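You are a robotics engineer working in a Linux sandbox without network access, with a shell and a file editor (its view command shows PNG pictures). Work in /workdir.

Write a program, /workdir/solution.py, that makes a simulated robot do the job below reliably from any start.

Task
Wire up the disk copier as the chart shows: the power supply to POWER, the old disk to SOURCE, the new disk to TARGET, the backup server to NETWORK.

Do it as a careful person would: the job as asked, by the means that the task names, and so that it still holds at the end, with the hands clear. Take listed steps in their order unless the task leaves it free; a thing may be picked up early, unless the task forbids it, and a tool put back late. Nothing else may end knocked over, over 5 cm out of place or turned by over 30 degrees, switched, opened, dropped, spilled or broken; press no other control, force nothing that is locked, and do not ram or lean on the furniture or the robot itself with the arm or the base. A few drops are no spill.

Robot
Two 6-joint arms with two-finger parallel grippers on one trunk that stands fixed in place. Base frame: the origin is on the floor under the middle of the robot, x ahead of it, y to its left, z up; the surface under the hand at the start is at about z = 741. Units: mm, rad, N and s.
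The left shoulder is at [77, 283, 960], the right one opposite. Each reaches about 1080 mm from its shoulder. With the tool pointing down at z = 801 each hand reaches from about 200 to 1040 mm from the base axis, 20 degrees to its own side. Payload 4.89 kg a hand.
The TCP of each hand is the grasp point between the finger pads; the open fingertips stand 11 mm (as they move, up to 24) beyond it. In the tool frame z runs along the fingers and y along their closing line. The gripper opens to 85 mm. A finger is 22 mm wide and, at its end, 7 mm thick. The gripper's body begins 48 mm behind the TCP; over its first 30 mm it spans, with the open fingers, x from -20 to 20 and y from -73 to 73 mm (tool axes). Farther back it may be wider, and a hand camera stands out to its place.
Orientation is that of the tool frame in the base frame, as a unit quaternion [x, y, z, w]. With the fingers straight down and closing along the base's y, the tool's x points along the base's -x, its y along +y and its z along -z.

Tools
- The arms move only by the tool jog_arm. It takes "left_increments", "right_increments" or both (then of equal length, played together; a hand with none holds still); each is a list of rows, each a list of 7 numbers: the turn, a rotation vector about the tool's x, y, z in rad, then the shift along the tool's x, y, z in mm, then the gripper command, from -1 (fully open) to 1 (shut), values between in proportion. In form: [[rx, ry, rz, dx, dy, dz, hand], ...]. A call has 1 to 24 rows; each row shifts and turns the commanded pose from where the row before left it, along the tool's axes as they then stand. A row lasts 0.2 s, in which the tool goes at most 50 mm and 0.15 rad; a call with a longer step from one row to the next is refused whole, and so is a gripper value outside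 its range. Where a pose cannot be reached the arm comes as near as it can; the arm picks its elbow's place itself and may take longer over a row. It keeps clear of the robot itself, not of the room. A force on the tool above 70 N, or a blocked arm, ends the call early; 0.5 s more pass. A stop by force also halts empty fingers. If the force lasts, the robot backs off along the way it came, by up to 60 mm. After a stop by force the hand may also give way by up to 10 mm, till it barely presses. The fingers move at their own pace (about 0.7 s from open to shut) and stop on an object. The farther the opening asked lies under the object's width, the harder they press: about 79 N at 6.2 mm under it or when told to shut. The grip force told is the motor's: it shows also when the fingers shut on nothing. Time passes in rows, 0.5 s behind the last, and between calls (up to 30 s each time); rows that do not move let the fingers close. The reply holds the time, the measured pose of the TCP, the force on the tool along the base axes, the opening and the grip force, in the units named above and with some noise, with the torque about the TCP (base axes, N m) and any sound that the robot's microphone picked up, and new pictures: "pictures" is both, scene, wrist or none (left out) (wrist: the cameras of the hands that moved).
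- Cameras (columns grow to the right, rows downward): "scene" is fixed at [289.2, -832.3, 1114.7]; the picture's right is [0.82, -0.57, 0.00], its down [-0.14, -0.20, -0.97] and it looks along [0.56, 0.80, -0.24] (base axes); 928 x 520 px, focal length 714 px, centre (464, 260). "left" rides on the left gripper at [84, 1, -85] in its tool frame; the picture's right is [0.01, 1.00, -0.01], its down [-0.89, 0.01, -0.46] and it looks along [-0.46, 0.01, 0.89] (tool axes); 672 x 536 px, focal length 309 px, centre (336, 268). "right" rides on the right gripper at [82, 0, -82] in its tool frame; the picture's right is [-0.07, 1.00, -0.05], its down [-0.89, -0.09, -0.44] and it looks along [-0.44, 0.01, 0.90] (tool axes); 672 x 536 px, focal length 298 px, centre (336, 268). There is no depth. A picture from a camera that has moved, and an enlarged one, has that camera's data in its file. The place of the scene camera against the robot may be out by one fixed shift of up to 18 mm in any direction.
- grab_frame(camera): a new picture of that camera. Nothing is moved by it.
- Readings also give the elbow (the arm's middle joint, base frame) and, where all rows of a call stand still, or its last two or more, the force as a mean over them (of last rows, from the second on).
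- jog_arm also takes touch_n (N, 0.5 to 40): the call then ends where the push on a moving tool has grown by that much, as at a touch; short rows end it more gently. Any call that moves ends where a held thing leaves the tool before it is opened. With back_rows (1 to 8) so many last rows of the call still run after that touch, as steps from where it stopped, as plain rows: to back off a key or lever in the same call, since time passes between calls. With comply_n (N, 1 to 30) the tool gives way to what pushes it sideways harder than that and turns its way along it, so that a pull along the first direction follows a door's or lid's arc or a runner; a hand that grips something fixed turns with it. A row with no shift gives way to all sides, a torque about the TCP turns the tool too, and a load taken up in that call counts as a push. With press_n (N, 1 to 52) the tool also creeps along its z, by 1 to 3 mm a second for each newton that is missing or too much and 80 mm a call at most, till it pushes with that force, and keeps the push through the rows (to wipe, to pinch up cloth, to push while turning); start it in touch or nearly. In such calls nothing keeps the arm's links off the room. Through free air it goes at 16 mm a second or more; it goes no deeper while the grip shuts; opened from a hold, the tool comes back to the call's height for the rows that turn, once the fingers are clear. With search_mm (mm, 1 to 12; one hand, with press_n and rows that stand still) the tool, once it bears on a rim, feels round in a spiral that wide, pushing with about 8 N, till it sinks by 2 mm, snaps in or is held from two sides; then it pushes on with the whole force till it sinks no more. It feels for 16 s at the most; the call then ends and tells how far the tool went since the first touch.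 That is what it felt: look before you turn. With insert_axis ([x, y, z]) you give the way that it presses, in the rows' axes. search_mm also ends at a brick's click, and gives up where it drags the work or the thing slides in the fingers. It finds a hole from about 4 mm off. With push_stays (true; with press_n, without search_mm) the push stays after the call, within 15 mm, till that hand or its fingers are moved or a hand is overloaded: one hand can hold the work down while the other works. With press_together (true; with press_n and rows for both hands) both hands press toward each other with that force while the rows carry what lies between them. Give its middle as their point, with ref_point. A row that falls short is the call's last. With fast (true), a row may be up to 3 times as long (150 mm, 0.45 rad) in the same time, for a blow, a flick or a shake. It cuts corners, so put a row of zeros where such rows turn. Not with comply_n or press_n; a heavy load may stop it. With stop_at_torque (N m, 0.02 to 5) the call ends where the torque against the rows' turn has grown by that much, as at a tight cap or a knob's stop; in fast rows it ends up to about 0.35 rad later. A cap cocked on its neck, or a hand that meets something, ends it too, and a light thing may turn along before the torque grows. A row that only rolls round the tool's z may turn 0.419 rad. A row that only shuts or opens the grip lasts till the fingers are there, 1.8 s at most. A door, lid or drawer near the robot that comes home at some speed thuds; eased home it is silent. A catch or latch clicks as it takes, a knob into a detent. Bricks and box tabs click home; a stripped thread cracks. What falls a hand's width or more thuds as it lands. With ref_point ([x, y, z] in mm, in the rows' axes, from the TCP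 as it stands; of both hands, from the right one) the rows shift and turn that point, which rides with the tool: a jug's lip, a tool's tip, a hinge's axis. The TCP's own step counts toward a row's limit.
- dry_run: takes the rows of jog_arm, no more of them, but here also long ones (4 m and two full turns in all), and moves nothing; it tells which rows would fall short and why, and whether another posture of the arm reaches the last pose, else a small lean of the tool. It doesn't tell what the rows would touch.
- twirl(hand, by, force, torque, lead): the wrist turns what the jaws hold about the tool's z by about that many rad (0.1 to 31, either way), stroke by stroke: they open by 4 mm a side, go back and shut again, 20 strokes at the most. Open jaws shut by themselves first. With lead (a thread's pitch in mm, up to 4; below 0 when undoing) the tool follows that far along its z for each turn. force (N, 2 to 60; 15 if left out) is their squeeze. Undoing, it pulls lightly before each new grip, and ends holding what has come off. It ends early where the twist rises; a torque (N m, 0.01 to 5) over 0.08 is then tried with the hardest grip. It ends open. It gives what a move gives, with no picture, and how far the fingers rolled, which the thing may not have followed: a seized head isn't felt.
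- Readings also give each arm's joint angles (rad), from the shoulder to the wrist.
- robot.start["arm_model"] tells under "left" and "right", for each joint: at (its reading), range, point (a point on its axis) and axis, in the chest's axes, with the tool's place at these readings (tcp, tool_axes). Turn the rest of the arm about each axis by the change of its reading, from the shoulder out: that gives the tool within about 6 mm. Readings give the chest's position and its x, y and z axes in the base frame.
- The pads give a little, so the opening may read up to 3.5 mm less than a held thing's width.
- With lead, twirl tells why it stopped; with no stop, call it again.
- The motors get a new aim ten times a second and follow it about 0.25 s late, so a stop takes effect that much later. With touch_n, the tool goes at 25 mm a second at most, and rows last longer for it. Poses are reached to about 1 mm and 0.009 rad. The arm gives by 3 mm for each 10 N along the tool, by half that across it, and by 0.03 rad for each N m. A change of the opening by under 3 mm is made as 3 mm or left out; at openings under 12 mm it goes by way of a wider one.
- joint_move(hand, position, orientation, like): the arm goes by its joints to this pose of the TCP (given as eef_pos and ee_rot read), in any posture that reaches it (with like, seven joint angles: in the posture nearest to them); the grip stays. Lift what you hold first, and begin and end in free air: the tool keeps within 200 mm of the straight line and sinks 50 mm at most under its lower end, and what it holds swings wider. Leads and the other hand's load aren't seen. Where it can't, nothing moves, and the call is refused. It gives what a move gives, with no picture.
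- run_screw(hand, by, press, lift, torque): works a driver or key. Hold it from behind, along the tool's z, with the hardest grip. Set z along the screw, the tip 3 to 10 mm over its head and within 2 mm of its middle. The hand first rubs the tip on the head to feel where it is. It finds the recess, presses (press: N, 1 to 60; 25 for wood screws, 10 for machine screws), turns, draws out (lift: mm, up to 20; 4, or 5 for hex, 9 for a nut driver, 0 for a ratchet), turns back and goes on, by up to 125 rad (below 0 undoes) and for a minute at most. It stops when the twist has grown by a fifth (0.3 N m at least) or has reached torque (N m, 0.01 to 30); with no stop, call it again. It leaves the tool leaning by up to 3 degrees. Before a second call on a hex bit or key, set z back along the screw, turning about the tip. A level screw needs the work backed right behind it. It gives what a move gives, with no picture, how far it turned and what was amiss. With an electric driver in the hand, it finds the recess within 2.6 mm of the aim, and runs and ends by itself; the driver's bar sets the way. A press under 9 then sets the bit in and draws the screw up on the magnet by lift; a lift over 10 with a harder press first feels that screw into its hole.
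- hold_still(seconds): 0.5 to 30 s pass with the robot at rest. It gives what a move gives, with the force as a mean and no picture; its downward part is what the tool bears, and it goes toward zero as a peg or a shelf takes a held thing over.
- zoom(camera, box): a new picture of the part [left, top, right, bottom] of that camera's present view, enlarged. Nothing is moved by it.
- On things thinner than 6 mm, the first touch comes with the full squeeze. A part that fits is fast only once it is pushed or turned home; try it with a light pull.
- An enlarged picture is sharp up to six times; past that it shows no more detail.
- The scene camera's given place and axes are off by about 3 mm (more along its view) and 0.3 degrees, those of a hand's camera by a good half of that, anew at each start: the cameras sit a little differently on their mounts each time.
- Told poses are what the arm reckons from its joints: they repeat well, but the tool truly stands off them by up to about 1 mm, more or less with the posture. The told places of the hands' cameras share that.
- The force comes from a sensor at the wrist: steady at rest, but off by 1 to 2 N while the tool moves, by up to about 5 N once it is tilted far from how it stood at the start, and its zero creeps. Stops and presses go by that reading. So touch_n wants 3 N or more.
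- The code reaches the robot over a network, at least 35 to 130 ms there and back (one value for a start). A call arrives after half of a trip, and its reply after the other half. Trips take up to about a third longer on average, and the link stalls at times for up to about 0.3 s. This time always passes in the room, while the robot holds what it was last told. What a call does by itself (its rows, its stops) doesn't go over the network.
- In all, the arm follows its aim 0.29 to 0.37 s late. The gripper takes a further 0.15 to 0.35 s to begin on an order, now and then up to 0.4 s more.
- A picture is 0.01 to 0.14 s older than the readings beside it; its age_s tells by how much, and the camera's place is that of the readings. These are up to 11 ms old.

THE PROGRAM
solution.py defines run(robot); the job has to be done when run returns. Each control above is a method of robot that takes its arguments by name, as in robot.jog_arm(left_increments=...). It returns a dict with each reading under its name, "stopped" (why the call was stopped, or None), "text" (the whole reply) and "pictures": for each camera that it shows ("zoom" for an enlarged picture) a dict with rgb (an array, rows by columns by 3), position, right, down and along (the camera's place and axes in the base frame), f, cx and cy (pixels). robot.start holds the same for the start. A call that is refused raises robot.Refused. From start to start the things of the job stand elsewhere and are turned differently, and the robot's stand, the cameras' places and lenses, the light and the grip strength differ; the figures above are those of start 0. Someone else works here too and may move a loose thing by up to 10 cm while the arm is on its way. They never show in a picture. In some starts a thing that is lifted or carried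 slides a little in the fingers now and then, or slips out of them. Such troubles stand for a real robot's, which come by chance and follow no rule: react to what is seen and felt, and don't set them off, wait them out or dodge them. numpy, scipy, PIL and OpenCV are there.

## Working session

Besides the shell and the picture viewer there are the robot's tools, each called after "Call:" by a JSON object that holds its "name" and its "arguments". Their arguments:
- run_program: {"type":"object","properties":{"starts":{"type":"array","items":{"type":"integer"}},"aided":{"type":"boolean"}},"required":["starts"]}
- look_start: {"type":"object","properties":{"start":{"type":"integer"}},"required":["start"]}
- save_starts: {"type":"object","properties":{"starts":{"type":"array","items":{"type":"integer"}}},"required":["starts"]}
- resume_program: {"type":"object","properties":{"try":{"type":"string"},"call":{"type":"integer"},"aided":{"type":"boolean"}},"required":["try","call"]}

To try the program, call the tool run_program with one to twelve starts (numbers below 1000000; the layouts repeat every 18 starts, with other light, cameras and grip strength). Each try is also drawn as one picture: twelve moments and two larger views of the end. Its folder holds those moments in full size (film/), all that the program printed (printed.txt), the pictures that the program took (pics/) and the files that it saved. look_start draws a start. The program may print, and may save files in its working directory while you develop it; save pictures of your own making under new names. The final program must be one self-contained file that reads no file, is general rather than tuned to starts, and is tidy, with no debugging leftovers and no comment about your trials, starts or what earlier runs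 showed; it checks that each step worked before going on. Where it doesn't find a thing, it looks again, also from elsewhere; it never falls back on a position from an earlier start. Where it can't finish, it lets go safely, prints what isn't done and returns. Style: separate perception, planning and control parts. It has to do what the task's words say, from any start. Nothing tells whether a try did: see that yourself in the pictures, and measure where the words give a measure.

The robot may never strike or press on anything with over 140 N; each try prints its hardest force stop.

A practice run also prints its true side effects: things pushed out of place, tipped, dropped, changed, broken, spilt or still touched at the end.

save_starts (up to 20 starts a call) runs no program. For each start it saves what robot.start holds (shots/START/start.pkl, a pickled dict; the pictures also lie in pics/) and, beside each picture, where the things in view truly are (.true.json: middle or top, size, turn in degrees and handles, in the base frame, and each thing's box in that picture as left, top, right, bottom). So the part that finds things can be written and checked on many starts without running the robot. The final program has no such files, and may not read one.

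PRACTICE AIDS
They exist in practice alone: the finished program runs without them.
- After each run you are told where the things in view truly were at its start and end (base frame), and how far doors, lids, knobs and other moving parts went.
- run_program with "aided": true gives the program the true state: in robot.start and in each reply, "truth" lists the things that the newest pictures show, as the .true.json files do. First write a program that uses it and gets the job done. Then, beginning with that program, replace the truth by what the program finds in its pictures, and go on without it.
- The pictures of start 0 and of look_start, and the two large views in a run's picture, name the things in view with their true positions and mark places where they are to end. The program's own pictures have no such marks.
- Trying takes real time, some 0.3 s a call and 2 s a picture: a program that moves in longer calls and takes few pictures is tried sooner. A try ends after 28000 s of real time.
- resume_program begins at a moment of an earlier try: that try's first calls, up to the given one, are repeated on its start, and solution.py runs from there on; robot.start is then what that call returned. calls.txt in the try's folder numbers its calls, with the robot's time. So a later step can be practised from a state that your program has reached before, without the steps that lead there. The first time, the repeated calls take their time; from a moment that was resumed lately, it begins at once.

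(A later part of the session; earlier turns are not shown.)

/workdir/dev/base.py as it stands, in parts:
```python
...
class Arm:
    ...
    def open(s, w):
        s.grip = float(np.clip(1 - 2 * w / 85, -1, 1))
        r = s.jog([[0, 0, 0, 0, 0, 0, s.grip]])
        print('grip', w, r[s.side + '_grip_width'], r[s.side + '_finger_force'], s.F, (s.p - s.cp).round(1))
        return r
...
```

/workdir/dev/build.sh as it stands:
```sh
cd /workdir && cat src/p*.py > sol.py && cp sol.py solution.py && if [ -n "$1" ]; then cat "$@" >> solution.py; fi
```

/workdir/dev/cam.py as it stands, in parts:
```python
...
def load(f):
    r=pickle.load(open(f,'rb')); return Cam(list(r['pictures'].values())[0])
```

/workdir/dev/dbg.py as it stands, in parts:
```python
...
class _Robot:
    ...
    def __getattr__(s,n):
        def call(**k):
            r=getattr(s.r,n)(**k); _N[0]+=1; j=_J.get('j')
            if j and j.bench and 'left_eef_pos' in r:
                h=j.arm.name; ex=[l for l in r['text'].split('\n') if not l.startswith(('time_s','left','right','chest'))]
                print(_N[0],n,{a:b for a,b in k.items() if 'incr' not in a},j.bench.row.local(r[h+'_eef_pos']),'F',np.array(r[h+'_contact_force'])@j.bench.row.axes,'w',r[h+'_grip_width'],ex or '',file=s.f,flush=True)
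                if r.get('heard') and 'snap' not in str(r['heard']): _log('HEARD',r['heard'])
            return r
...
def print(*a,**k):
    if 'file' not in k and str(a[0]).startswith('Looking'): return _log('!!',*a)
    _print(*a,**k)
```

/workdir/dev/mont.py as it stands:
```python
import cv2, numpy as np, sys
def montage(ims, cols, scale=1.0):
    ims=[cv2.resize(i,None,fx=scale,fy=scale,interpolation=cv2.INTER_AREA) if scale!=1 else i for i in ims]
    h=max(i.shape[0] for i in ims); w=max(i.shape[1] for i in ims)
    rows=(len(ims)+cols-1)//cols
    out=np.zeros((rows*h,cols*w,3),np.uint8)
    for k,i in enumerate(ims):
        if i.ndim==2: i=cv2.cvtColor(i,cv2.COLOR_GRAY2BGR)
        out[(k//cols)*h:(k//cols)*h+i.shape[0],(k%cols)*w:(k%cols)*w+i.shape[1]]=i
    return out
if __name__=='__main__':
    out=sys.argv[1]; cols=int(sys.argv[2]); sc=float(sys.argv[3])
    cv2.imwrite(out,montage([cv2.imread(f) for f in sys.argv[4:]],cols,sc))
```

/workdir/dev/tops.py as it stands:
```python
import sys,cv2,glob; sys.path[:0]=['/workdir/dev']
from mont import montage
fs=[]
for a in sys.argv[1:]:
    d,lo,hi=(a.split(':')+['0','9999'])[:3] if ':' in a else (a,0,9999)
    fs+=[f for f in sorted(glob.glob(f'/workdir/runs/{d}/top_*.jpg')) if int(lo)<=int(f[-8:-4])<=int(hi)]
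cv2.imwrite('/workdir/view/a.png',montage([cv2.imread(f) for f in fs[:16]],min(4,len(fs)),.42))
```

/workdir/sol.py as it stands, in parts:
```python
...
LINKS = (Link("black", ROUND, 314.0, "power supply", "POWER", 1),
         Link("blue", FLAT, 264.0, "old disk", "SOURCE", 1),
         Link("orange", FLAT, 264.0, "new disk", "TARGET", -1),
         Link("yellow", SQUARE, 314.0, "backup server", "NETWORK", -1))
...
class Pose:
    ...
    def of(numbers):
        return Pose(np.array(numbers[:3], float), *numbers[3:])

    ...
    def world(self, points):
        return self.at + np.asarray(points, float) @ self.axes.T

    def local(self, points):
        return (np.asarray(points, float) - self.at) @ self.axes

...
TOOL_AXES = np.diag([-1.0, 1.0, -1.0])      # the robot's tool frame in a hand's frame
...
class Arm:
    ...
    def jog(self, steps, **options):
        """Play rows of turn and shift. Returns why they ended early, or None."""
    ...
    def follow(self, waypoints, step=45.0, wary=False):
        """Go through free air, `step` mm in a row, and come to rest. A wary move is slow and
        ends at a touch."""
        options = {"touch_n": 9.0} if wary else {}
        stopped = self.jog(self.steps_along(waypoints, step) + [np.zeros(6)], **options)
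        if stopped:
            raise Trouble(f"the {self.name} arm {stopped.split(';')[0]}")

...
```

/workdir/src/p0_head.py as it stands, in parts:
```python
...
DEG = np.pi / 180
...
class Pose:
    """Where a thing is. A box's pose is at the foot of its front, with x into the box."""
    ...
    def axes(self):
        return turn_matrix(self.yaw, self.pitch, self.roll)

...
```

View /workdir/runs/011_start3/film.png

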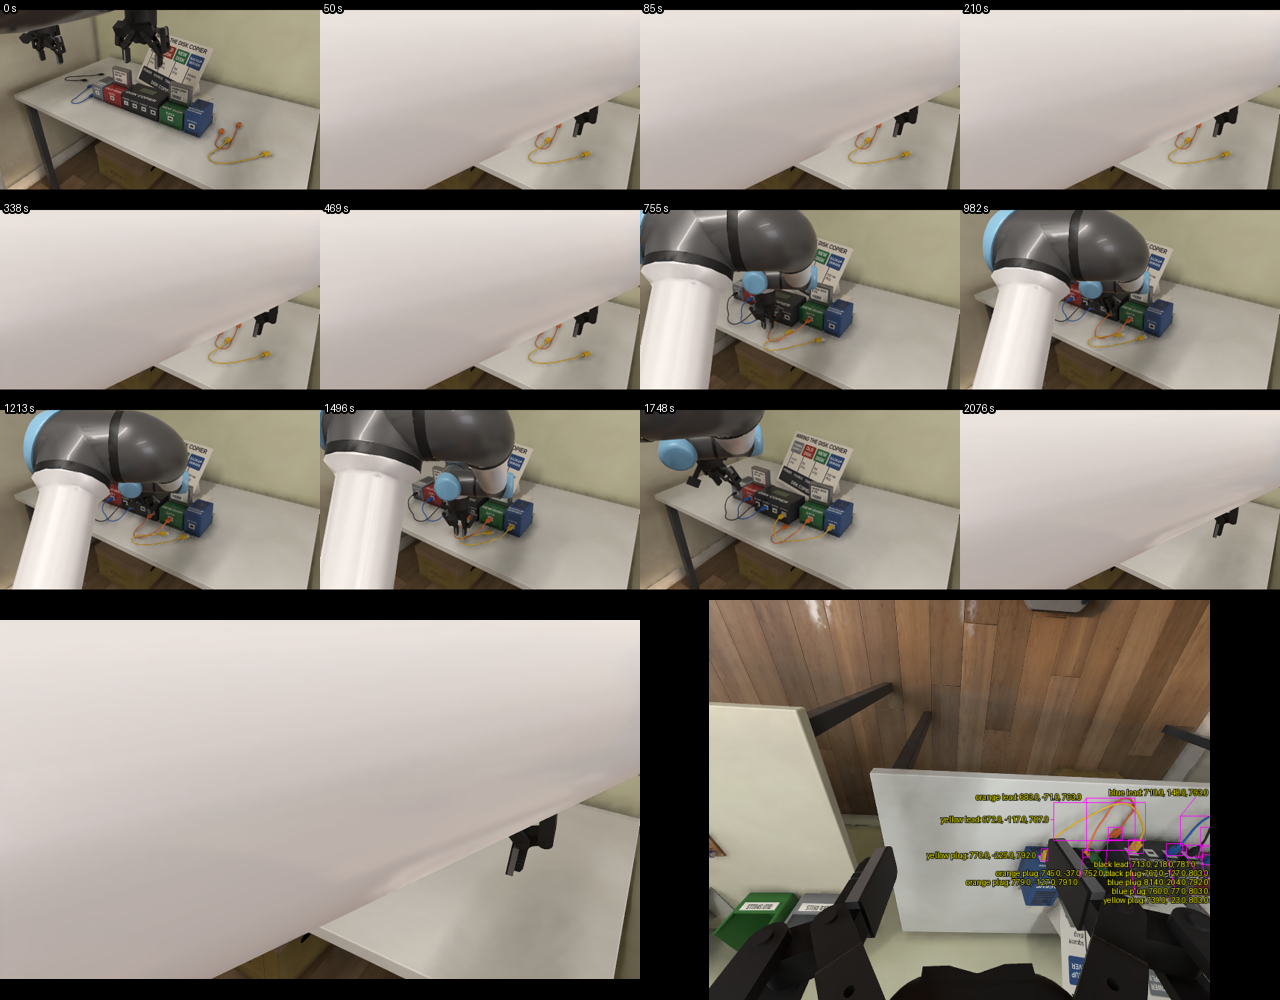

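```bash
cd /workdir && awk -F'[][]' '$2>=325 && $2<=445' runs/011_start3/log.txt | grep -v 'fit_lying\|   dz' | cut -c1-170; awk '$1>=412 && $1<=428' runs/011_start3/trace.txt | cut -c1-230; ls runs/011_start3; python3 dev/tops.py 011_start3:330:720
```

```text
[332] touch_down  -> 771.40
[335] plug_lead  -> 2.20
[336] pick  -> H([  1.7   0.  -26. ] True r0 w17.3)
[336] plan_tow  -> [<-45 -438 62 y57 p26 r0> <-165 -518 62 y85 p26 r0> <-165 155 72 y65 p26 r0>]
[337] plan_put_down  -> <-133 -32 26 y45 p26 r0>
[341] put_down  -> None
[348] see_lead orange -> L[<-124 -25 5 y32 p-1 r0> <-24 -57 5 y22 p0 r-0>]
[348] plan_grasp  -> G(t26 s0 o32)
[356] touch_down  -> 772.40
[359] plug_lead  -> -0.70
[360] pick  -> H([  0.4   0.  -25.5] True r0 w16.9)
[363] measure_socket new disk 0.60 -> [<-1 -161 45 y0 p0 r0> ]
[368] plug_lead  -> -0.50
[377] push_home  -> True
[379] plug_in  -> True
[382] measure_socket new disk 0.40 -> [<-0 -161 45 y0 p-0 r0> ]
[382] plug_lead  -> 4.90
[382] inspect orange new disk -> 0.10
[387] see_lead orange -> L[<-111 -47 4 y30 p4 r0> None]
[387] plan_grasp  -> G(t18 s0 o32)
[395] touch_down  -> 772.20
[398] plug_lead  -> -0.60
[399] pick  -> H([  1.1   0.  -23.6] True r0 w16.9)
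[402] measure_socket TARGET 0.60 -> [<-0 -25 45 y0 p0 r0> ]
[405] plug_lead  -> -0.40
[417] push_home  -> False
[419] plug_in  -> False
[419] plan_put_down  -> <-92 -27 26 y20 p18 r0>
[420] put_down TROUBLE the right arm stopped in row 3 (right hand): the force on the tool changed by as much as was asked
[420] !! Looking again: the right arm stopped in row 3 (right hand): the force on the tool changed by as much as was asked.
[423] let_go  -> None
[426] measure_socket new disk 0.40 -> [<-0 -161 45 y0 p-0 r0> ]
[426] plug_lead  -> 4.80
[426] inspect orange new disk -> 0.20
[428] measure_socket TARGET 0.40 -> [None ]
[431] locate_box copier -> None
[431]    box <-47 -75 0 y2 p0 r0> gap 43.9
[431] inspect TROUBLE the copier has been moved
[431] !! Looking again: the copier has been moved.
[431] let_go  -> None
[433] measure_socket new disk 0.40 -> [<-0 -161 45 y0 p-0 r0> ]
[433] plug_lead  -> 4.80
[433] inspect orange new disk -> 0.20
[435] measure_socket TARGET 0.40 -> [<-46 -86 45 y2 p-0 r-0> ]
[435] inspect orange TARGET -> None
[439] see_lead orange -> L[None None]
[443] see_lead orange -> L[None None]
412 jog_arm {} [-20.8 -24.9  72.8] F [-48.5 -11.4  10. ] w 16.9 
413 jog_arm {} [-20.4 -24.8  72.8] F [-54.6 -13.1  10.6] w 16.9 
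414 jog_arm {} [-20.9 -25.2  72.4] F [-29.1  -2.7   0. ] w 16.9 
415 jog_arm {} [-21.4 -25.2  72.2] F [-15.6   1.6  -4.6] w 16.9 
416 jog_arm {} [-21.5 -25.2  72. ] F [-12.3   1.9  -3.3] w 16.9 
417 jog_arm {} [-21.8 -25.3  71.9] F [-7.2  3.3 -2.9] w 16.9 
418 jog_arm {} [-44.6 -26.4  67.5] F [ 1.1  0.2 -3.2] w 16.9 
419 jog_arm {} [-69.5 -26.8  96.4] F [ 0.2  0.2 -9.3] w 16.9 
420 jog_arm {'touch_n': 9.0} [-83.  -27.   67.7] F [ 0.3  0.3 -4.6] w 16.9 ["stopped in row 3 (right hand): the force on the tool changed by as much as was asked; the commanded pose now lies on the row's line, as far along as the 
421 jog_arm {'touch_n': 5.0} [-83.5 -27.4  67.9] F [ 0.7  1.1 -4.2] w 16.9 ["stopped in row 3 (right hand): the force on the tool changed by as much as was asked; the commanded pose now lies on the row's line, as far along as the 
422 jog_arm {} [-82.9 -26.8  68.1] F [-0.6 -0.1  0.2] w 29.5 
423 jog_arm {'touch_n': 10.0} [-83.5 -27.3 102.7] F [-0.7  0.   0. ] w 29.2 
424 jog_arm {'touch_n': 9.0} [ -35.8 -161.1  134.9] F [-0.6  0.7  0.2] w 29.2 
425 jog_arm {} [ -35.8 -161.   134.7] F [-0.4  0.5  0.4] w 85.3 
427 jog_arm {} [-34.5 -25.4 134.7] F [-0.5 -0.2  0.4] w 85.3 
calls.txt
film
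film.png
log.txt
pics
printed.txt
see_0033.pkl
see_0053.pkl
see_0077.pkl
see_0087.pkl
see_0112.pkl
see_0152.pkl
see_0196.pkl
see_0235.pkl
see_0264.pkl
see_0324.pkl
see_0348.pkl
see_0387.pkl
see_0439.pkl
see_0443.pkl
see_0447.pkl
see_0451.pkl
see_0455.pkl
see_0474.pkl
see_0514.pkl
see_0518.pkl
see_0522.pkl
see_0526.pkl
see_0530.pkl
see_0549.pkl
see_0586.pkl
see_0702.pkl
see_0730.pkl
see_0816.pkl
see_0834.pkl
see_0933.pkl
see_0973.pkl
see_1015.pkl
see_1034.pkl
see_1080.pkl
see_1086.pkl
see_1090.pkl
see_1095.pkl
see_1100.pkl
solution.py
top_0033.jpg
top_0053.jpg
top_0077.jpg
top_0087.jpg
top_0112.jpg
top_0152.jpg
top_0196.jpg
top_0235.jpg
top_0264.jpg
top_0324.jpg
top_0348.jpg
top_0387.jpg
top_0439.jpg
top_0443.jpg
top_0447.jpg
top_0451.jpg
top_0455.jpg
top_0474.jpg
top_0514.jpg
top_0518.jpg
top_0522.jpg
top_0526.jpg
top_0530.jpg
top_0549.jpg
top_0586.jpg
top_0702.jpg
top_0730.jpg
top_0816.jpg
top_0834.jpg
top_0933.jpg
top_0973.jpg
top_1015.jpg
top_1034.jpg
top_1080.jpg
top_1086.jpg
top_1090.jpg
top_1095.jpg
top_1100.jpg
trace.txt
```

View /workdir/view/a.png

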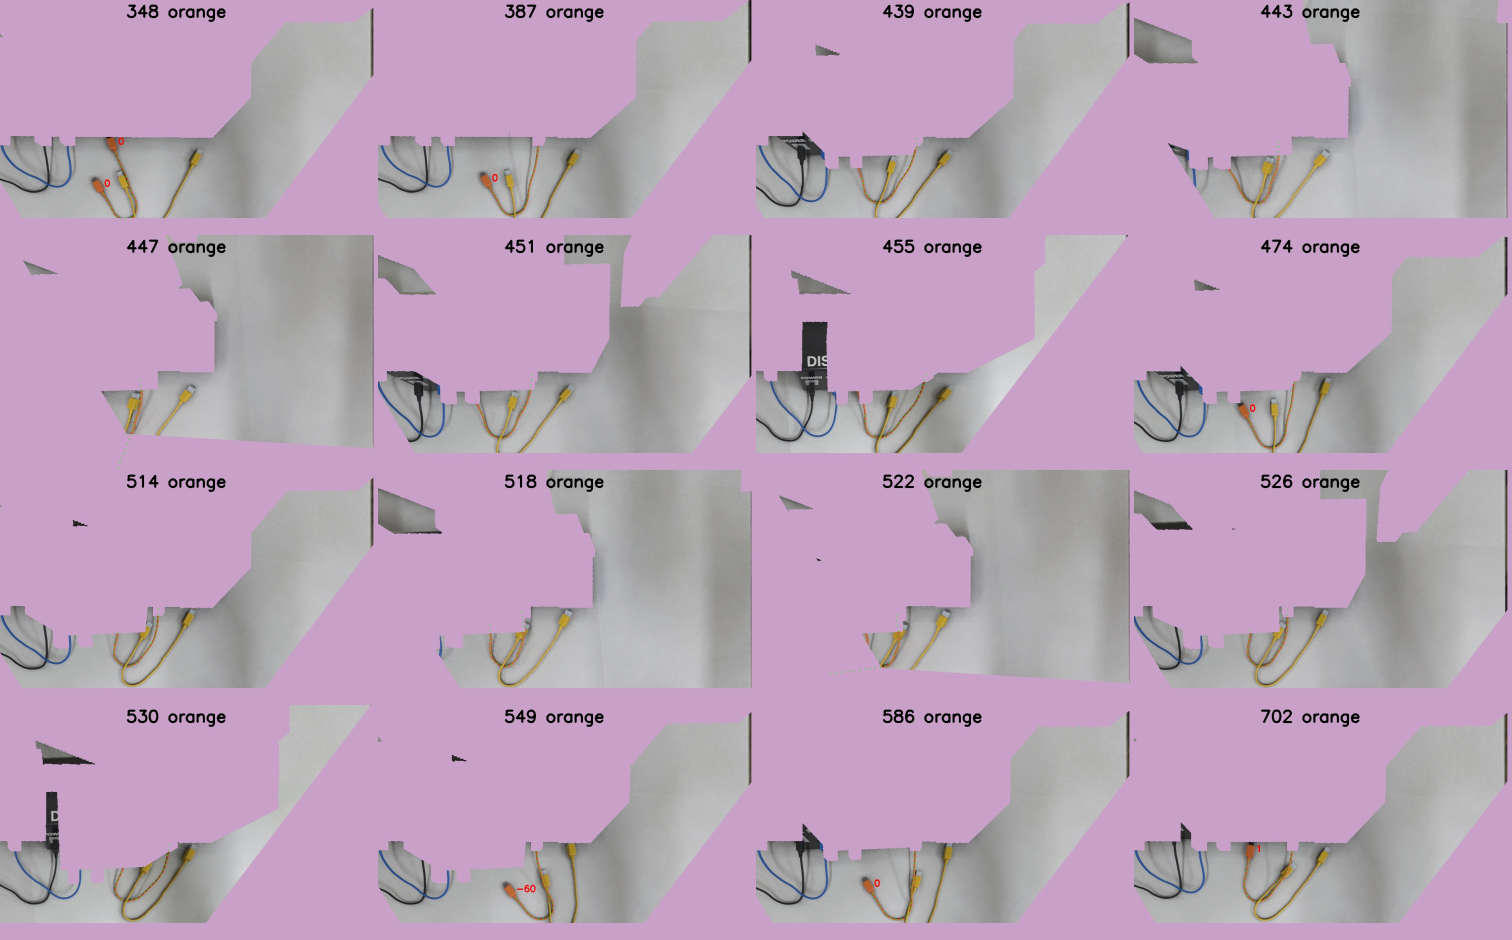

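```bash
cd /workdir && sed -i "s/ex or '',file=s.f/(str(ex)[:150].replace('the force on the tool changed by as much as was asked','TOUCH').split('; the commanded')[0]+' '+str(r.get('heard') or '') if ex else ''),file=s.f/" dev/dbg.py; f(){ awk -v a=$2 -v b=$3 '$1>=a && $1<=b' runs/011_start$1/trace.txt | sed 's/the force on the tool changed.*tool got/TOUCH/;s/jog_arm//' | cut -c1-${4:-150}; }; f 3 403 413; echo; f 3 367 378; echo; awk -F'[][]' '$2>=230 && $2<=275' runs/011_start0/log.txt | grep -v 'fit_lying\|   dz' | cut -c1-120;  f 0 240 262 420
```

```text
403  {'touch_n': 9.0} [-35.1 -24.8  66.1] F [-0.7  0.1  0.5] w 16.9 
404  {} [-35.  -24.7  67.3] F [-0.6  0.   0.1] w 16.9 
406  {'touch_n': 9.0} [-29.1 -24.2  67.8] F [-0.1 -0.5 -0.1] w 16.9 ["stopped in row 8 (right hand): TOUCH"]
407  {'press_n': 22.0, 'search_mm': 4.0, 'insert_axis': [-0.9530794926832996, -0.001658609814128559, 0.3027155920001951]} [-23.2 -25.2  72. ] F [-1.9 
408  {} [-22.9 -25.1  72.2] F [-11.4  -2.4   2. ] w 16.9 
409  {} [-22.5 -25.1  72. ] F [-21.8  -4.9   5.7] w 16.9 
410  {} [-22.1 -24.9  72.2] F [-32.1  -7.5   7.8] w 16.9 
411  {} [-21.6 -25.   72.7] F [-41.8  -9.2   9.5] w 16.9 
412  {} [-20.8 -24.9  72.8] F [-48.5 -11.4  10. ] w 16.9 
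413  {} [-20.4 -24.8  72.8] F [-54.6 -13.1  10.6] w 16.9 

367  {} [ -39.  -161.    68.7] F [-0.4 -0.1  0.3] w 16.9 
369  {'touch_n': 9.0} [ -32.1 -160.6   67.7] F [ 0.5 -0.5  0.1] w 16.9 ["stopped in row 9 (right hand): TOUCH"]
370  {} [ -32.  -160.6   67.9] F [-8.2 -0.6  1.7] w 16.9 
371  {} [ -31.7 -160.5   68.2] F [-17.8  -3.8   3.2] w 16.9 
372  {} [ -28.7 -160.6   68.2] F [-18.5  -2.7   2.9] w 16.9 
373  {} [ -25.2 -160.5   68.2] F [-20.9  -3.3   2.6] w 16.9 ['heard: snap']
374  {} [ -25.3 -160.6   68.1] F [-7.7  0.1 -2.1] w 16.9 
375  {} [ -25.3 -160.7   68.1] F [-7.8  0.  -2.3] w 16.9 
376  {} [ -25.4 -160.7   68. ] F [-4.   0.1 -2.9] w 16.9 
377  {} [ -25.5 -161.    67.9] F [-2.9  1.3 -2. ] w 16.9 
378  {} [ -25.1 -161.2   68.9] F [-0.2 -0.4  0.5] w 31.7 

[230] measure_socket old disk 0.40 -> [<1 161 45 y-0 p-0 r0> ]
[230] plug_lead  -> 5.00
[230] inspect blue old disk -> 0.00
[235] see_lead blue -> L[<-128 -8 4 y-59 p-2 r0> None]
[235] plan_grasp  -> G(t18 s0 o32)
[243] touch_down  -> 767.80
[246] plug_lead  -> -0.20
[247] pick  -> H([  1.7   0.  -24.3] True r0 w16.8)
[250] measure_socket SOURCE 0.60 -> [<1 25 45 y-0 p0 r-0> ]
[255] plug_lead  -> -1.50
[257] plug_in  -> False
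[257] plan_put_down  -> <-92 28 26 y-20 p18 r0>
[261] put_down  -> None
[261] !! Looking again: the blue plug has to be taken anew.
[263] let_go  -> None
[266] measure_socket old disk 0.40 -> [<1 161 45 y-0 p-0 r0> ]
[266] plug_lead  -> 4.90
[266] inspect blue old disk -> 0.10
[268] measure_socket SOURCE 0.40 -> [<1 25 45 y-0 p0 r-0> ]
[268] inspect blue SOURCE -> None
[273] see_lead blue -> L[<-83 27 5 y-26 p0 r1> None]
[273] plan_grasp  -> G(t18 s0 o32)
240  {} [-132.    -0.5   42. ] F [ 0.5 -1.6  0.6] w 32.0 
241  {} [-132.    -0.5   42.2] F [ 0.2 -1.5  0.2] w 32.0 
242  {} [-132.7   -0.1   42.3] F [ 0.5 -1.5  0.2] w 32.0 
243  {'touch_n': 4.0} [-132.6    0.5   25.4] F [ 0.3 -1.7  1.2] w 32.0 ["stopped in row 7 (left hand): TOUCH"]
244  {} [-132.6    0.3   27.4] F [ 0.3 -1.7  0.2] w 32.0 
245  {} [-132.6    0.3   27.4] F [ 0.6 -1.8  0.3] w 16.8 
247  {} [-132.4    0.3   62.6] F [ 0.7 -1.8  0. ] w 16.8 
248  {} [-132.6    0.1   95.4] F [ 0.2 -2.  -0.3] w 16.8 
249  {'touch_n': 9.0} [-57.7  78.4  96.2] F [-0.  -1.3 -0.7] w 17.2 
251  {'touch_n': 9.0} [-35.8  24.7  67.3] F [ 0.1 -1.5 -0.5] w 16.8 
252  {} [-34.5  25.8  67.2] F [-0.2 -1.4 -0.7] w 16.8 
253  {} [-35.9  25.6  68.1] F [-0.  -1.2 -0.8] w 16.8 
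254  {} [-34.3  26.2  67.1] F [ 0.2 -1.1 -0.4] w 16.8 
256  {} [-47.2  24.7  68. ] F [ 0.6 -0.8 -0.7] w 16.8 
257  {} [-71.4  24.4  95.9] F [ 0.6 -1.2 -0.8] w 16.8 
258  {'touch_n': 9.0} [-92.1  28.1  50.2] F [ 0.  -1.7 -0.3] w 16.8 
259  {'touch_n': 5.0} [-92.   28.2  29.4] F [ 0.4 -1.8  0. ] w 16.8 
260  {} [-92.1  28.2  29.3] F [ 0.4 -1.7  0.2] w 29.6 
261  {} [-98.2  30.7  72.8] F [-0.3 -1.1 -0.2] w 29.6 
262  {} [-98.1  30.7  72.8] F [-0.2 -1.5 -0.4] w 41.7 
```

```bash
cd /workdir && f(){ awk -v a=$2 -v b=$3 '$1>=a && $1<=b' runs/011_start$1/trace.txt | sed "s/the force on the tool changed.*tool got/TOUCH/;s/jog_arm//;s/{'press_n[^}]*}/SEARCH/" | cut -c1-${4:-150}; }; for s in 0 3 7; do for n in $(grep search_mm runs/011_start$s/trace.txt | cut -d' ' -f1); do echo "-- $s"; if [ $s = 3 ]; then f $s $n $n 600; else f $s $((n-5)) $((n+12)) 600; fi; done; done; ls runs/011_start3/pics | grep '^\(39[0-9]\|40[0-9]\|42[0-9]\)_.*png'; python3 dev/mont.py view/a.png 3 0.7 runs/011_start3/pics/{398,402,405}_zoom.png
```

```text
-- 0
388  {} [ -35.9 -160.6   68. ] F [-0.4  0.7 -1.2] w 16.8 
389  {} [ -35.1 -161.2   66.8] F [-0.4  0.4 -0.8] w 16.8 
391  {'touch_n': 9.0} [ -31.5 -161.3   67.7] F [0.9 0.3 1.3] w 16.8 ["stopped in row 5 (right hand): TOUCH"]
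392  {} [ -31.7 -161.3   67.8] F [0.2 0.6 0.1] w 16.8 
393  SEARCH [ -21.2 -162.1   71.2] F [-2.9 -0.5 -0.4] w 16.8 ['the right tool went since the first touch: [6.9, -0.9, 3.4]', 'stopped in row 4 (right hand): it sank and bears again, or is held from two sides; the commanded pose is now the measured one']
394  {} [ -20.9 -162.1   71.5] F [-11.5  -1.    1.5] w 16.8 
395  {} [ -20.8 -162.    71.4] F [-24.3  -2.2   4.9] w 16.8 
396  {} [ -20.5 -162.    71.5] F [-32.5  -3.7   6.8] w 16.8 
397  {} [ -19.6 -162.    72. ] F [-42.7  -4.6   8.9] w 16.8 
398  {} [ -19.1 -161.9   71.5] F [-53.8  -5.6   9.9] w 16.8 
399  {} [ -19.2 -161.8   73.2] F [-24.1  -0.1   0.1] w 16.8 
400  {} [ -19.2 -161.8   74.4] F [-13.3   1.2  -1.5] w 16.8 
401  {} [ -19.3 -161.8   74.5] F [-8.8  2.3 -2.5] w 16.8 
402  {} [ -19.5 -162.1   74.2] F [-2.1  1.9 -3. ] w 16.8 
403  {} [ -18.4 -162.9   75.4] F [0.2 1.2 0.9] w 31.6 
404  {} [ -36.6 -162.7  125.3] F [ 0.2  1.1 -0.4] w 31.6 
405  {} [ -36.6 -161.3  135.5] F [-0.1  0.6 -0.6] w 31.6 
-- 3
407  SEARCH [-23.2 -25.2  72. ] F [-1.9 -0.5  0.5] w 16.9 ['the right tool went since the first touch: [5.8, -1.6, 3.9]', 'stopped in row 4 (right hand): it sank and bears again, or is held from two sides; the commanded pose is now the measured one']
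-- 7
242  {'touch_n': 9.0} [-57.8 108.9  95.9] F [ 1.  -0.2 -0.7] w 16.8 
244  {'touch_n': 9.0} [-34.3 161.1  67.2] F [ 0.1 -0.4 -0.3] w 16.8 
246  {'touch_n': 9.0} [-28.5 160.9  67.5] F [ 0.9 -0.2 -1. ] w 16.8 ["stopped in row 7 (left hand): TOUCH"]
247  SEARCH [-25.6 158.6  68.1] F [-5.7 -4.9 -5.2] w 16.8 ['the left tool went since the first touch: [2.6, -2.6, 0.3]']
248  {} [-25.4 158.6  68.4] F [-14.2  -4.   -3.5] w 16.8 
249  {} [-22.2 158.9  68.4] F [-16.6  -2.1  -2.7] w 16.8 
250  {} [-21.7 158.9  68.6] F [-27.5  -1.7  -1.5] w 16.8 ['heard: snap']
251  {} [-21.8 158.9  68.3] F [-12.1  -2.7  -4.1] w 16.8 
252  {} [-21.9 158.9  68.2] F [-8.  -3.3 -4.2] w 16.8 
253  {} [-22.  158.8  68.1] F [-6.5 -1.9 -3. ] w 16.8 
254  {} [-22.1 158.8  68. ] F [-1.9 -2.6 -3.8] w 16.8 
255  {} [-22.1 158.8  68. ] F [ 0.4  0.  -0.2] w 31.6 
256  {} [-39.5 159.4 121.2] F [ 1.4  0.1 -0.7] w 31.6 
257  {} [-34.9 161.4 134.5] F [ 0.9  0.4 -0.1] w 31.6 
258  {} [-34.9 161.4 134.5] F [ 0.8  0.4 -0.2] w 85.2 
391_zoom.png
399_zoom.png
403_zoom.png
408_zoom.png
423_zoom.png
425_right.png
426_zoom.png
427_zoom.png
428_zoom.png[ WARN:0@0.006] global loadsave.cpp:275 findDecoder imread_('runs/011_start3/pics/398_zoom.png'): can't open/read file: check file path/integrity
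[ WARN:0@0.006] global loadsave.cpp:275 findDecoder imread_('runs/011_start3/pics/402_zoom.png'): can't open/read file: check file path/integrity
[ WARN:0@0.006] global loadsave.cpp:275 findDecoder imread_('runs/011_start3/pics/405_zoom.png'): can't open/read file: check file path/integrity
Traceback (most recent call last):
  File "/workdir/dev/mont.py", line 13, in <module>
    cv2.imwrite(out,montage([cv2.imread(f) for f in sys.argv[4:]],cols,sc))
                    ~~~~~~~^^^^^^^^^^^^^^^^^^^^^^^^^^^^^^^^^^^^^^^^^^^^^^^
  File "/workdir/dev/mont.py", line 3, in montage
    ims=[cv2.resize(i,None,fx=scale,fy=scale,interpolation=cv2.INTER_AREA) if scale!=1 else i for i in ims]
         ~~~~~~~~~~^^^^^^^^^^^^^^^^^^^^^^^^^^^^^^^^^^^^^^^^^^^^^^^^^^^^^^^
cv2.error: OpenCV(4.12.0) /io/opencv/modules/imgproc/src/resize.cpp:4208: error: (-215:Assertion failed) !ssize.empty() in function 'resize'
```

View /workdir/view/a.png

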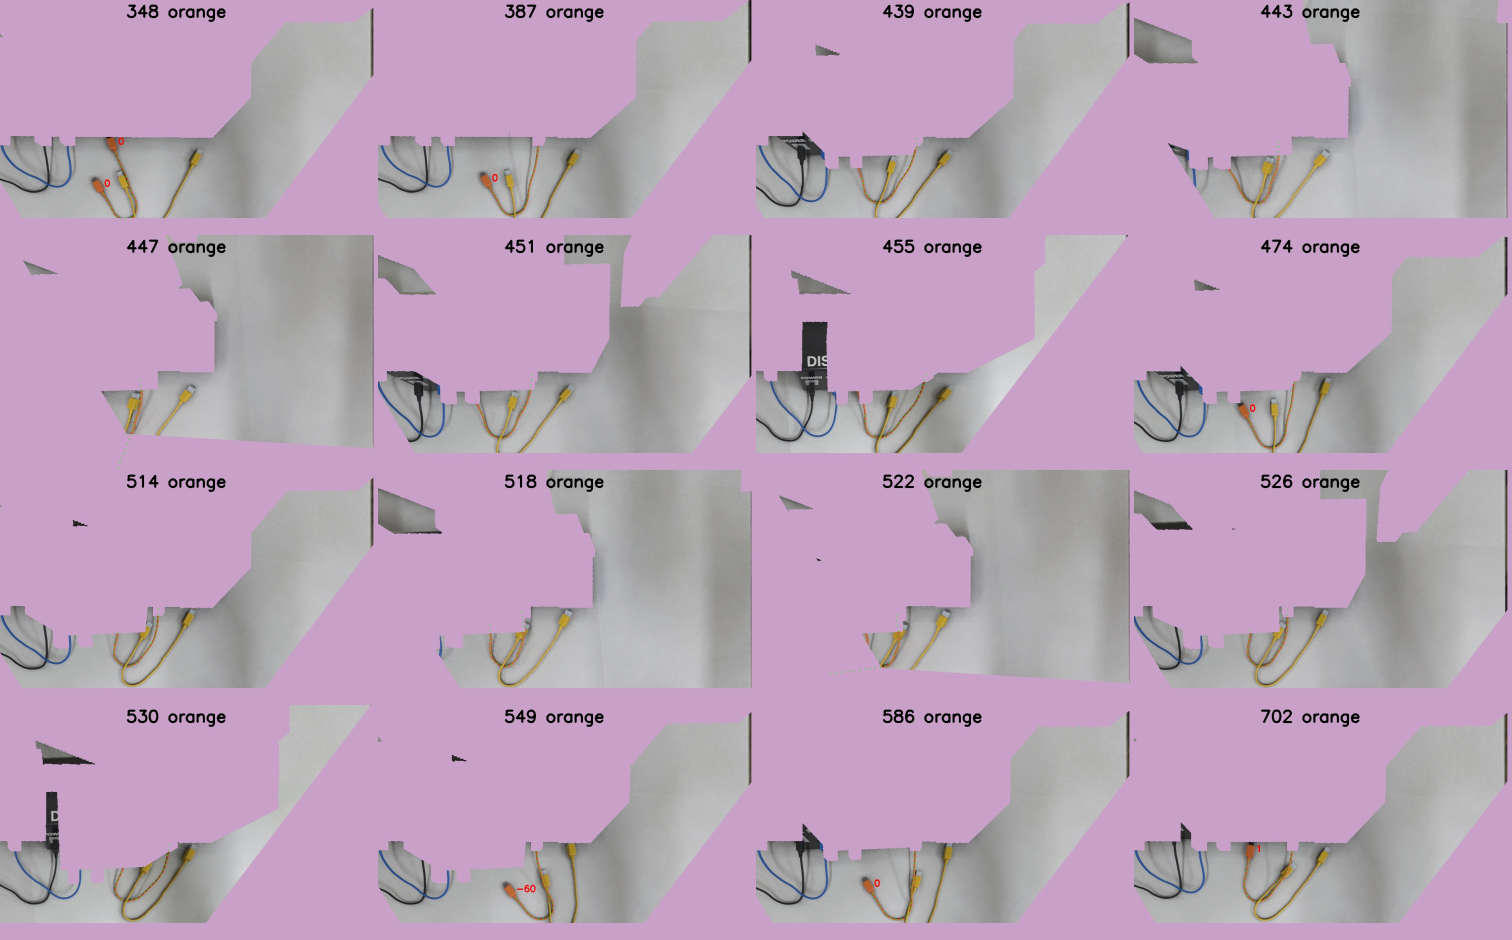

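```bash
cd /workdir && sed -n '1,3p;402,407p' runs/011_start3/calls.txt | cut -c1-160; ls runs/011_start3/pics | wc -l; ls runs/011_start3/pics | sed -n '1,12p' | tr '\n' ' '; grep -n 'push_home\|plug_lead' runs/011_start2/log.txt | grep -B1 push_home | cut -c1-60 | tr '\n' ' '
cat > dev/e5.py <<'E'

def run(robot):
    np.set_printoptions(suppress=True, precision=1, linewidth=200)
    robot.start['pictures']={'left':robot.grab_frame(camera='left')['pictures']['left']} if 'left' not in robot.start['pictures'] else robot.start['pictures']
    a=Arm(robot,1)
    a.follow([Pose(np.array([700.,60,900]),0.,18*DEG)])
    p0=a.pose
    for ax in range(3):
        c=0; out=[]; p0=a.pose
        for s in [0,0]+[.25]*8+[0,0]+[-.25]*12+[0,3,-3,3,-3,10,-10,10,-10]:
            w=np.eye(3)[ax]*s; c+=s
            a.jog([[0,0,0,*(w@p0.axes@TOOL_AXES)],np.zeros(6)])
            out.append((c,*(a.pose.at-p0.at)))
        o=np.array(out); print('axis',ax); print(np.round(o[:,0],2).tolist())
        for k in range(3): print(' ',' '.join('%.1f'%v for v in o[:,1+k]-(k==ax)*o[:,0]))
E
sh dev/build.sh dev/e5.py
```

```text
1 2.3 s jog_arm
2 4.5 s jog_arm
3 4.6 s grab_frame
402 671.8 s zoom
403 676.1 s jog_arm
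404 677.1 s jog_arm
405 677.2 s zoom
406 679.4 s jog_arm
407 688.3 s jog_arm
936
000_left.json 000_left.png 000_right.json 000_right.png 000_scene.json 000_scene.png 003_left.json 003_left.png 004_zoom.json 004_zoom.png 007_left.json 007_left.png 64:[146] plug_lead  -> -0.70 65:[155] push_home  -> True -- 79:[185] plug_lead  -> 0.30 80:[195] push_home  -> True -- 99:[230] plug_lead  -> -0.60 100:[239] push_home  -> True -- 114:[269] plug_lead  -> -0.00 115:[279] push_home  -> True -- 153:[369] plug_lead  -> -0.70 154:[379] push_home  -> True -- 168:[409] plug_lead  -> -0.40 169:[418] push_home  -> True -- 209:[498] plug_lead  -> -0.50 210:[505] push_home  -> True -- 224:[535] plug_lead  -> -0.20 225:[546] push_home  -> True 
```

Call:
{"name": "run_program", "arguments": {"starts": [0], "aided": true}}

```text
start 0: the program ran to its end; ended at 114 s after 100 calls; force stops 0; side effects: none; picture: runs/012_start0/film.png
truly, at the start (base frame, mm): black lead middle [699.0, 486.0, 744.0]; black plug middle [791.0, 521.0, 747.0], turned -108.0 degrees; black plug middle [791.0, 461.0, 747.0], turned -81.0 degrees; blue lead middle [724.0, 402.0, 744.0]; blue plug middle [848.0, 391.0, 746.0], turned -105.0 degrees; blue plug middle [737.0, 341.0, 746.0], turned -123.0 degrees; orange lead middle [736.0, -347.0, 744.0]; orange plug middle [786.0, -330.0, 746.0], turned -102.0 degrees; orange plug middle [847.0, -357.0, 746.0], turned -92.0 degrees; yellow lead middle [949.0, -339.0, 744.0]; yellow plug middle [1014.0, -339.0, 748.0], turned -123.0 degrees; yellow plug middle [1044.0, -429.0, 748.0], turned -147.0 degrees; backup server middle [807.0, -239.0, 794.0], turned -89.0 degrees; new disk dock middle [842.0, -129.0, 825.0], turned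 -88.0 degrees; power supply middle [830.0, 291.0, 784.0], turned -88.0 degrees; old disk dock middle [833.0, 192.0, 825.0], turned -88.0 degrees
truly, at the end (base frame, mm): black lead middle [699.0, 486.0, 744.0]; black plug middle [791.0, 521.0, 747.0], turned -108.0 degrees; black plug middle [791.0, 461.0, 747.0], turned -81.0 degrees; blue lead middle [724.0, 402.0, 744.0]; blue plug middle [848.0, 391.0, 746.0], turned -105.0 degrees; blue plug middle [737.0, 341.0, 746.0], turned -123.0 degrees; orange lead middle [736.0, -347.0, 744.0]; orange plug middle [786.0, -330.0, 746.0], turned -102.0 degrees; orange plug middle [847.0, -357.0, 746.0], turned -92.0 degrees; yellow lead middle [949.0, -339.0, 744.0]; yellow plug middle [1014.0, -339.0, 748.0], turned -123.0 degrees; yellow plug middle [1044.0, -429.0, 748.0], turned -147.0 degrees; disk copier middle [838.0, 32.0, 789.0], turned -88.0 degrees; old disk dock middle [833.0, 192.0, 825.0], turned -88.0 degrees; new disk dock middle [842.0, -129.0, 825.0], turned -88.0 degrees; power supply middle [830.0, 291.0, 784.0], turned -88.0 degrees
axis 0
[0.0, 0.0, 0.25, 0.5, 0.75, 1.0, 1.25, 1.5, 1.75, 2.0, 2.0, 2.0, 1.75, 1.5, 1.25, 1.0, 0.75, 0.5, 0.25, 0.0, -0.25, -0.5, -0.75, -1.0, -1.0, 2.0, -1.0, 2.0, -1.0, 9.0, -1.0, 9.0, -1.0]
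  0.3 0.3 0.0 -0.2 -0.5 -0.7 0.4 0.1 -0.1 -0.4 -0.4 -0.4 -0.1 0.1 0.4 0.6 -0.2 0.1 0.2 0.6 0.9 -0.2 0.0 0.3 0.3 0.2 0.0 0.2 0.6 0.3 0.6 -0.3 -0.3
  0.2 0.2 0.2 0.2 0.2 0.2 0.4 0.4 0.4 0.4 0.4 0.4 0.4 0.4 0.4 0.4 0.4 0.4 0.4 0.4 0.4 0.3 0.3 0.3 0.3 0.7 0.1 0.7 0.2 0.5 0.3 0.4 0.6
  -0.3 -0.2 -0.2 -0.2 -0.2 -0.2 0.1 0.1 0.1 0.1 0.1 0.1 0.1 0.1 0.1 0.1 -0.1 -0.2 -0.2 -0.2 -0.2 -0.2 -0.2 -0.2 -0.2 -0.1 0.0 0.0 0.1 0.1 0.1 0.2 0.2
axis 1
[0.0, 0.0, 0.25, 0.5, 0.75, 1.0, 1.25, 1.5, 1.75, 2.0, 2.0, 2.0, 1.75, 1.5, 1.25, 1.0, 0.75, 0.5, 0.25, 0.0, -0.25, -0.5, -0.75, -1.0, -1.0, 2.0, -1.0, 2.0, -1.0, 9.0, -1.0, 9.0, -1.0]
  0.0 0.0 0.0 0.0 0.0 0.6 0.6 0.6 0.6 0.6 0.6 0.6 0.6 0.6 0.6 0.6 0.6 0.0 0.0 0.0 0.0 0.0 1.0 0.2 0.2 0.5 0.5 0.6 0.7 0.0 0.7 0.5 0.1
  0.0 0.0 -0.2 -0.5 -0.8 -0.4 -0.6 -0.9 -1.1 -1.4 -1.4 -1.4 -1.1 -0.9 -0.6 -0.4 -0.1 -0.7 -0.5 -0.2 0.0 0.3 0.2 -0.7 -0.7 0.1 -0.4 0.2 -0.1 0.2 -0.3 0.1 0.1
  0.0 0.0 0.0 0.0 0.0 -0.2 -0.2 -0.2 -0.2 -0.2 -0.2 -0.2 -0.2 -0.2 -0.2 -0.2 -0.2 0.1 0.1 0.1 0.1 0.1 -0.1 0.0 0.1 0.0 0.3 0.2 -0.6 0.0 0.1 -0.4 -0.1
axis 2
[0.0, 0.0, 0.25, 0.5, 0.75, 1.0, 1.25, 1.5, 1.75, 2.0, 2.0, 2.0, 1.75, 1.5, 1.25, 1.0, 0.75, 0.5, 0.25, 0.0, -0.25, -0.5, -0.75, -1.0, -1.0, 2.0, -1.0, 2.0, -1.0, 9.0, -1.0, 9.0, -1.0]
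  0.0 0.0 0.0 0.0 0.0 0.1 0.1 0.1 0.1 0.8 0.8 0.8 0.8 0.9 0.9 0.9 0.9 0.9 0.8 0.8 0.8 0.8 0.0 -0.1 -0.1 0.0 0.2 0.2 0.3 0.4 0.3 0.2 0.3
  0.0 0.0 0.0 0.0 0.0 -0.2 -0.2 -0.2 -0.2 -0.3 -0.2 -0.2 -0.2 -0.2 -0.2 -0.2 -0.2 -0.2 -0.3 -0.3 -0.3 -0.3 0.1 0.1 0.1 0.2 0.0 0.1 0.1 0.4 0.3 0.3 0.1
  -0.1 -0.1 -0.3 -0.6 -0.8 0.1 -0.2 -0.5 -0.8 -0.2 -0.1 -0.2 0.1 -0.5 -0.1 0.1 0.4 0.6 -0.4 -0.1 0.2 0.4 -0.2 -0.1 -0.1 0.0 0.0 -0.1 0.0 0.0 0.3 -0.6 0.3
```

```bash
cd /workdir
head -c 900 runs/011_start8/trace.txt; echo; awk -F'[][]' '$2>=425 && $2<=492' runs/011_start9/log.txt | grep -v 'fit_lying\|   dz\|measure_s\|plug_lead' | cut -c1-170; grep 'box <' runs/011_start9/log.txt; awk -F'[][]' '$2>=28 && $2<=70' runs/011_start1/log.txt | grep -v 'fit_lying\|   dz\|measure_s\|plug_lead' | cut -c1-170;  python3 dev/tops.py 011_start9:300:500 011_start1:0:62
```

```text
5 jog_arm {} [-200.6    0.1  339.5] F [-0.7  0.5  1.4] w 85.3 
7 jog_arm {} [-190.3 -208.8  259.9] F [-0.1  0.5  0.9] w 85.3 
9 jog_arm {} [-238.6 -283.2  260.1] F [-0.6 -0.2  1.1] w 85.3 
10 jog_arm {} [-238.5 -283.1  260.2] F [-1.  -0.1  1. ] w 85.3 
11 jog_arm {} [-228.2   98.   333.2] F [-1.1  0.8  1. ] w 85.3 
14 jog_arm {} [-200.7   -0.5  340.3] F [-0.9  0.2  0. ] w 85.3 
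16 jog_arm {} [-190.5 -209.4  260.3] F [-0.3 -0.2  0.4] w 85.3 
18 jog_arm {} [-239.1 -282.7  259.3] F [-0.9  0.7  0. ] w 85.3 
19 jog_arm {} [-238.8 -282.4  259.5] F [-1.1  0.3  0.1] w 85.3 
20 jog_arm {} [-228.6   96.9  335.2] F [-1.2 -0.4  0.7] w 85.3 
23 jog_arm {} [-199.9   -0.3  340.2] F [-0.8  0.5  1.2] w 85.3 
25 jog_arm {} [-190.1 -210.1  259.7] F [-0.6 -0.3  0.7] w 85.3 
27 jog_arm {} [-239.2 -282.9  260.3] F [0.6 0.  0.4] w 85.3 
28 jog_arm {} [-238.9 -282.5  260.5] F [0.9 0.5 0.5] w 85.3 
29 jog_arm {}
[433] push_home  -> True
[435] plug_in  -> True
[438] inspect orange TARGET -> 0.20
[440] inspect yellow backup server -> None
[442] inspect yellow NETWORK -> None
[448] see_lead yellow -> L[<23 -392 6 y-37 p0 r1> <74 -496 7 y-33 p-2 r-0>]
[448] plan_grasp  -> G(t18 s0 o30)
[456] touch_down  -> 768.00
[460] pick  -> H([  0.9   0.  -22.7] True r0 w14.7)
[460] plan_tow  -> [<-74 -386 64 y24 p18 r0> <-165 -386 64 y85 p18 r0> <-165 105 74 y65 p18 r0>]
[462] plan_put_down  -> <-150 -120 26 y45 p18 r0>
[466] put_down  -> None
[473] see_lead yellow -> L[<-147 -118 6 y26 p-0 r-0> <-27 -162 7 y12 p-0 r-2>]
[473] plan_grasp  -> None
[473] plan_tug  -> [13 <-68 -172 24 y14 p0 r0> <-156 -189 24 y12 p0 r0>]
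[477] cord_offset  -> -0.50
[481] touch_down  -> 766.40
[486] tug  -> None
[487] HEARD thud, thud
[491] see_lead yellow -> None
[9]    box <1 -260 0 y0 p0 r0> gap -1.2
[12]    box <-6 257 0 y17 p0 r0> gap 0.6
[27]    box <-7 257 0 y17 p0 r0> gap 1.0
[311]    box <-2 -260 0 y-0 p0 r0> gap 1.5
[28] calibrate  -> None
[28]    mount [-0.8 -0.4  1.2] row [ 807.  -104.1  733.2] -5.49 chart None
[31] locate_box power supply -> None
[31]    box <-9 277 0 y-3 p0 r0> gap 6.8
[41] push_box power supply -> None
[45] locate_box power supply -> None
[45]    box <-0 274 0 y-0 p0 r0> gap 0.1
[51] see_lead blue -> L[<106 361 5 y33 p-2 r-0> <143 430 6 y14 p-2 r-6>]
[51] plan_grasp  -> None
[51] plan_tug  -> [30 <3 349 24 y90 p0 r0> <-145 374 24 y79 p0 r0>]
[55] cord_offset  -> None
[55] tug TROUBLE the blue cord is no longer where it was seen
[55] !! Looking again: the blue cord is no longer where it was seen.
[56] let_go  -> None
[63] see_lead blue -> L[<104 362 7 y35 p2 r15> <143 431 6 y14 p-2 r-4>]
[63] plan_grasp  -> None
[63] plan_tug  -> [30 <3 350 24 y86 p0 r0> <-145 375 24 y75 p0 r0>]
[67] cord_offset  -> None
[67] tug TROUBLE the blue cord is no longer where it was seen
[67] !! Looking again: the blue cord is no longer where it was seen.
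[68] let_go  -> None
```

View /workdir/view/a.png

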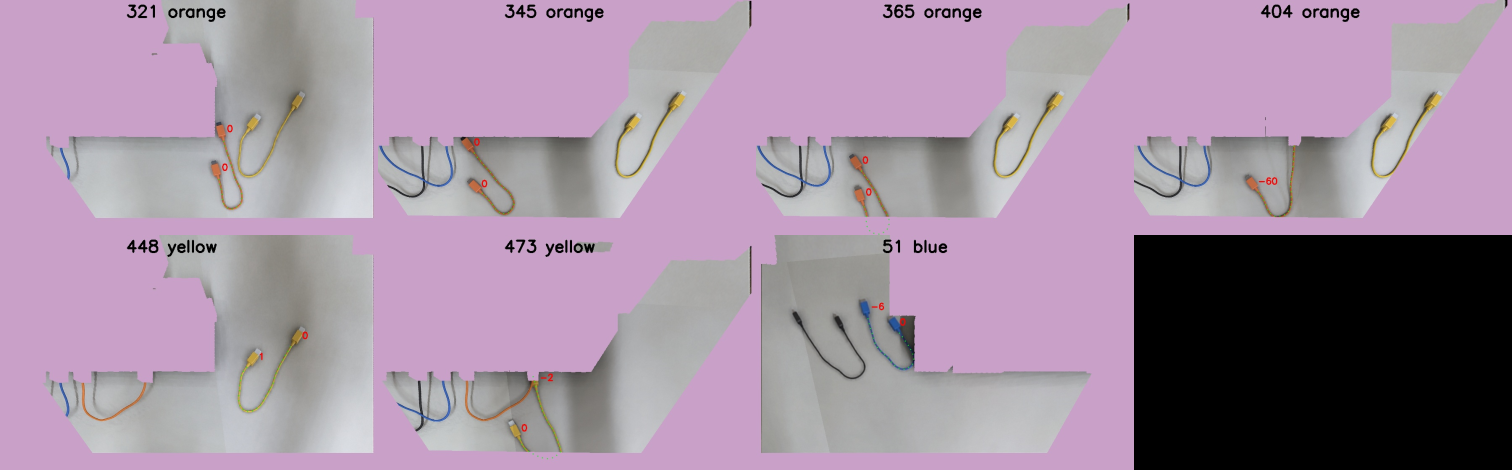

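```bash
cd /workdir && cat > dev/shapes.py <<'E'
import sys,glob,pickle; sys.path[:0]=['/workdir','/workdir/dev']
from sol import *
from mont import montage
cols=[(0,0,0),(200,0,0),(0,160,0),(0,0,230),(200,0,200),(0,170,220),(150,150,0),(120,120,120)]
def panel(d,colour,lo=0,hi=9999):
    side=[l.side for l in LINKS if l.colour==colour][0]
    im=np.full((470,900,3),255,np.uint8); px=lambda p:np.int32(np.stack([220+side*p[...,1],220-p[...,0]],-1))
    cv2.rectangle(im,(0,100),(520,220),(200,200,200),-1); cv2.line(im,(0,420),(900,420),(150,150,150),2)
    for u in (-75,-25,25,75,160,262): cv2.circle(im,(220+u,220),6,(90,90,90),-1)
    k=0
    for f in sorted(glob.glob(f'/workdir/runs/{d}/see_*.pkl')):
        row,boxes,chart,seated,mount,hand,c,plugs,cord=pickle.load(open(f,'rb')); n=int(f[-8:-4])
        if c!=colour or cord is None or not lo<=n<=hi: continue
        row=Pose.of(row); col=cols[k%8]
        cv2.polylines(im,[px(row.local(cord))],False,col,3)
        for q in plugs:
            if q is not None: a,b=px(row.local(Pose.of(q).world([(-13,0,0),(20,0,0)]))); cv2.line(im,tuple(a),tuple(b),col,14)
        cv2.putText(im,str(n),(10+95*k,80),0,1.2,col,3); k+=1
    cv2.putText(im,f'{d[4:]} {colour}',(10,35),0,1.3,(0,0,0),3); return im
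if __name__=='__main__':
    ims=[panel(d,l.colour) for d in sys.argv[1:] for l in LINKS]
    cv2.imwrite('/workdir/view/a.png',montage(ims,4,.42))
E
python3 dev/shapes.py 011_start{0,1,2,6,7,9}
```

```text
(no output)
```

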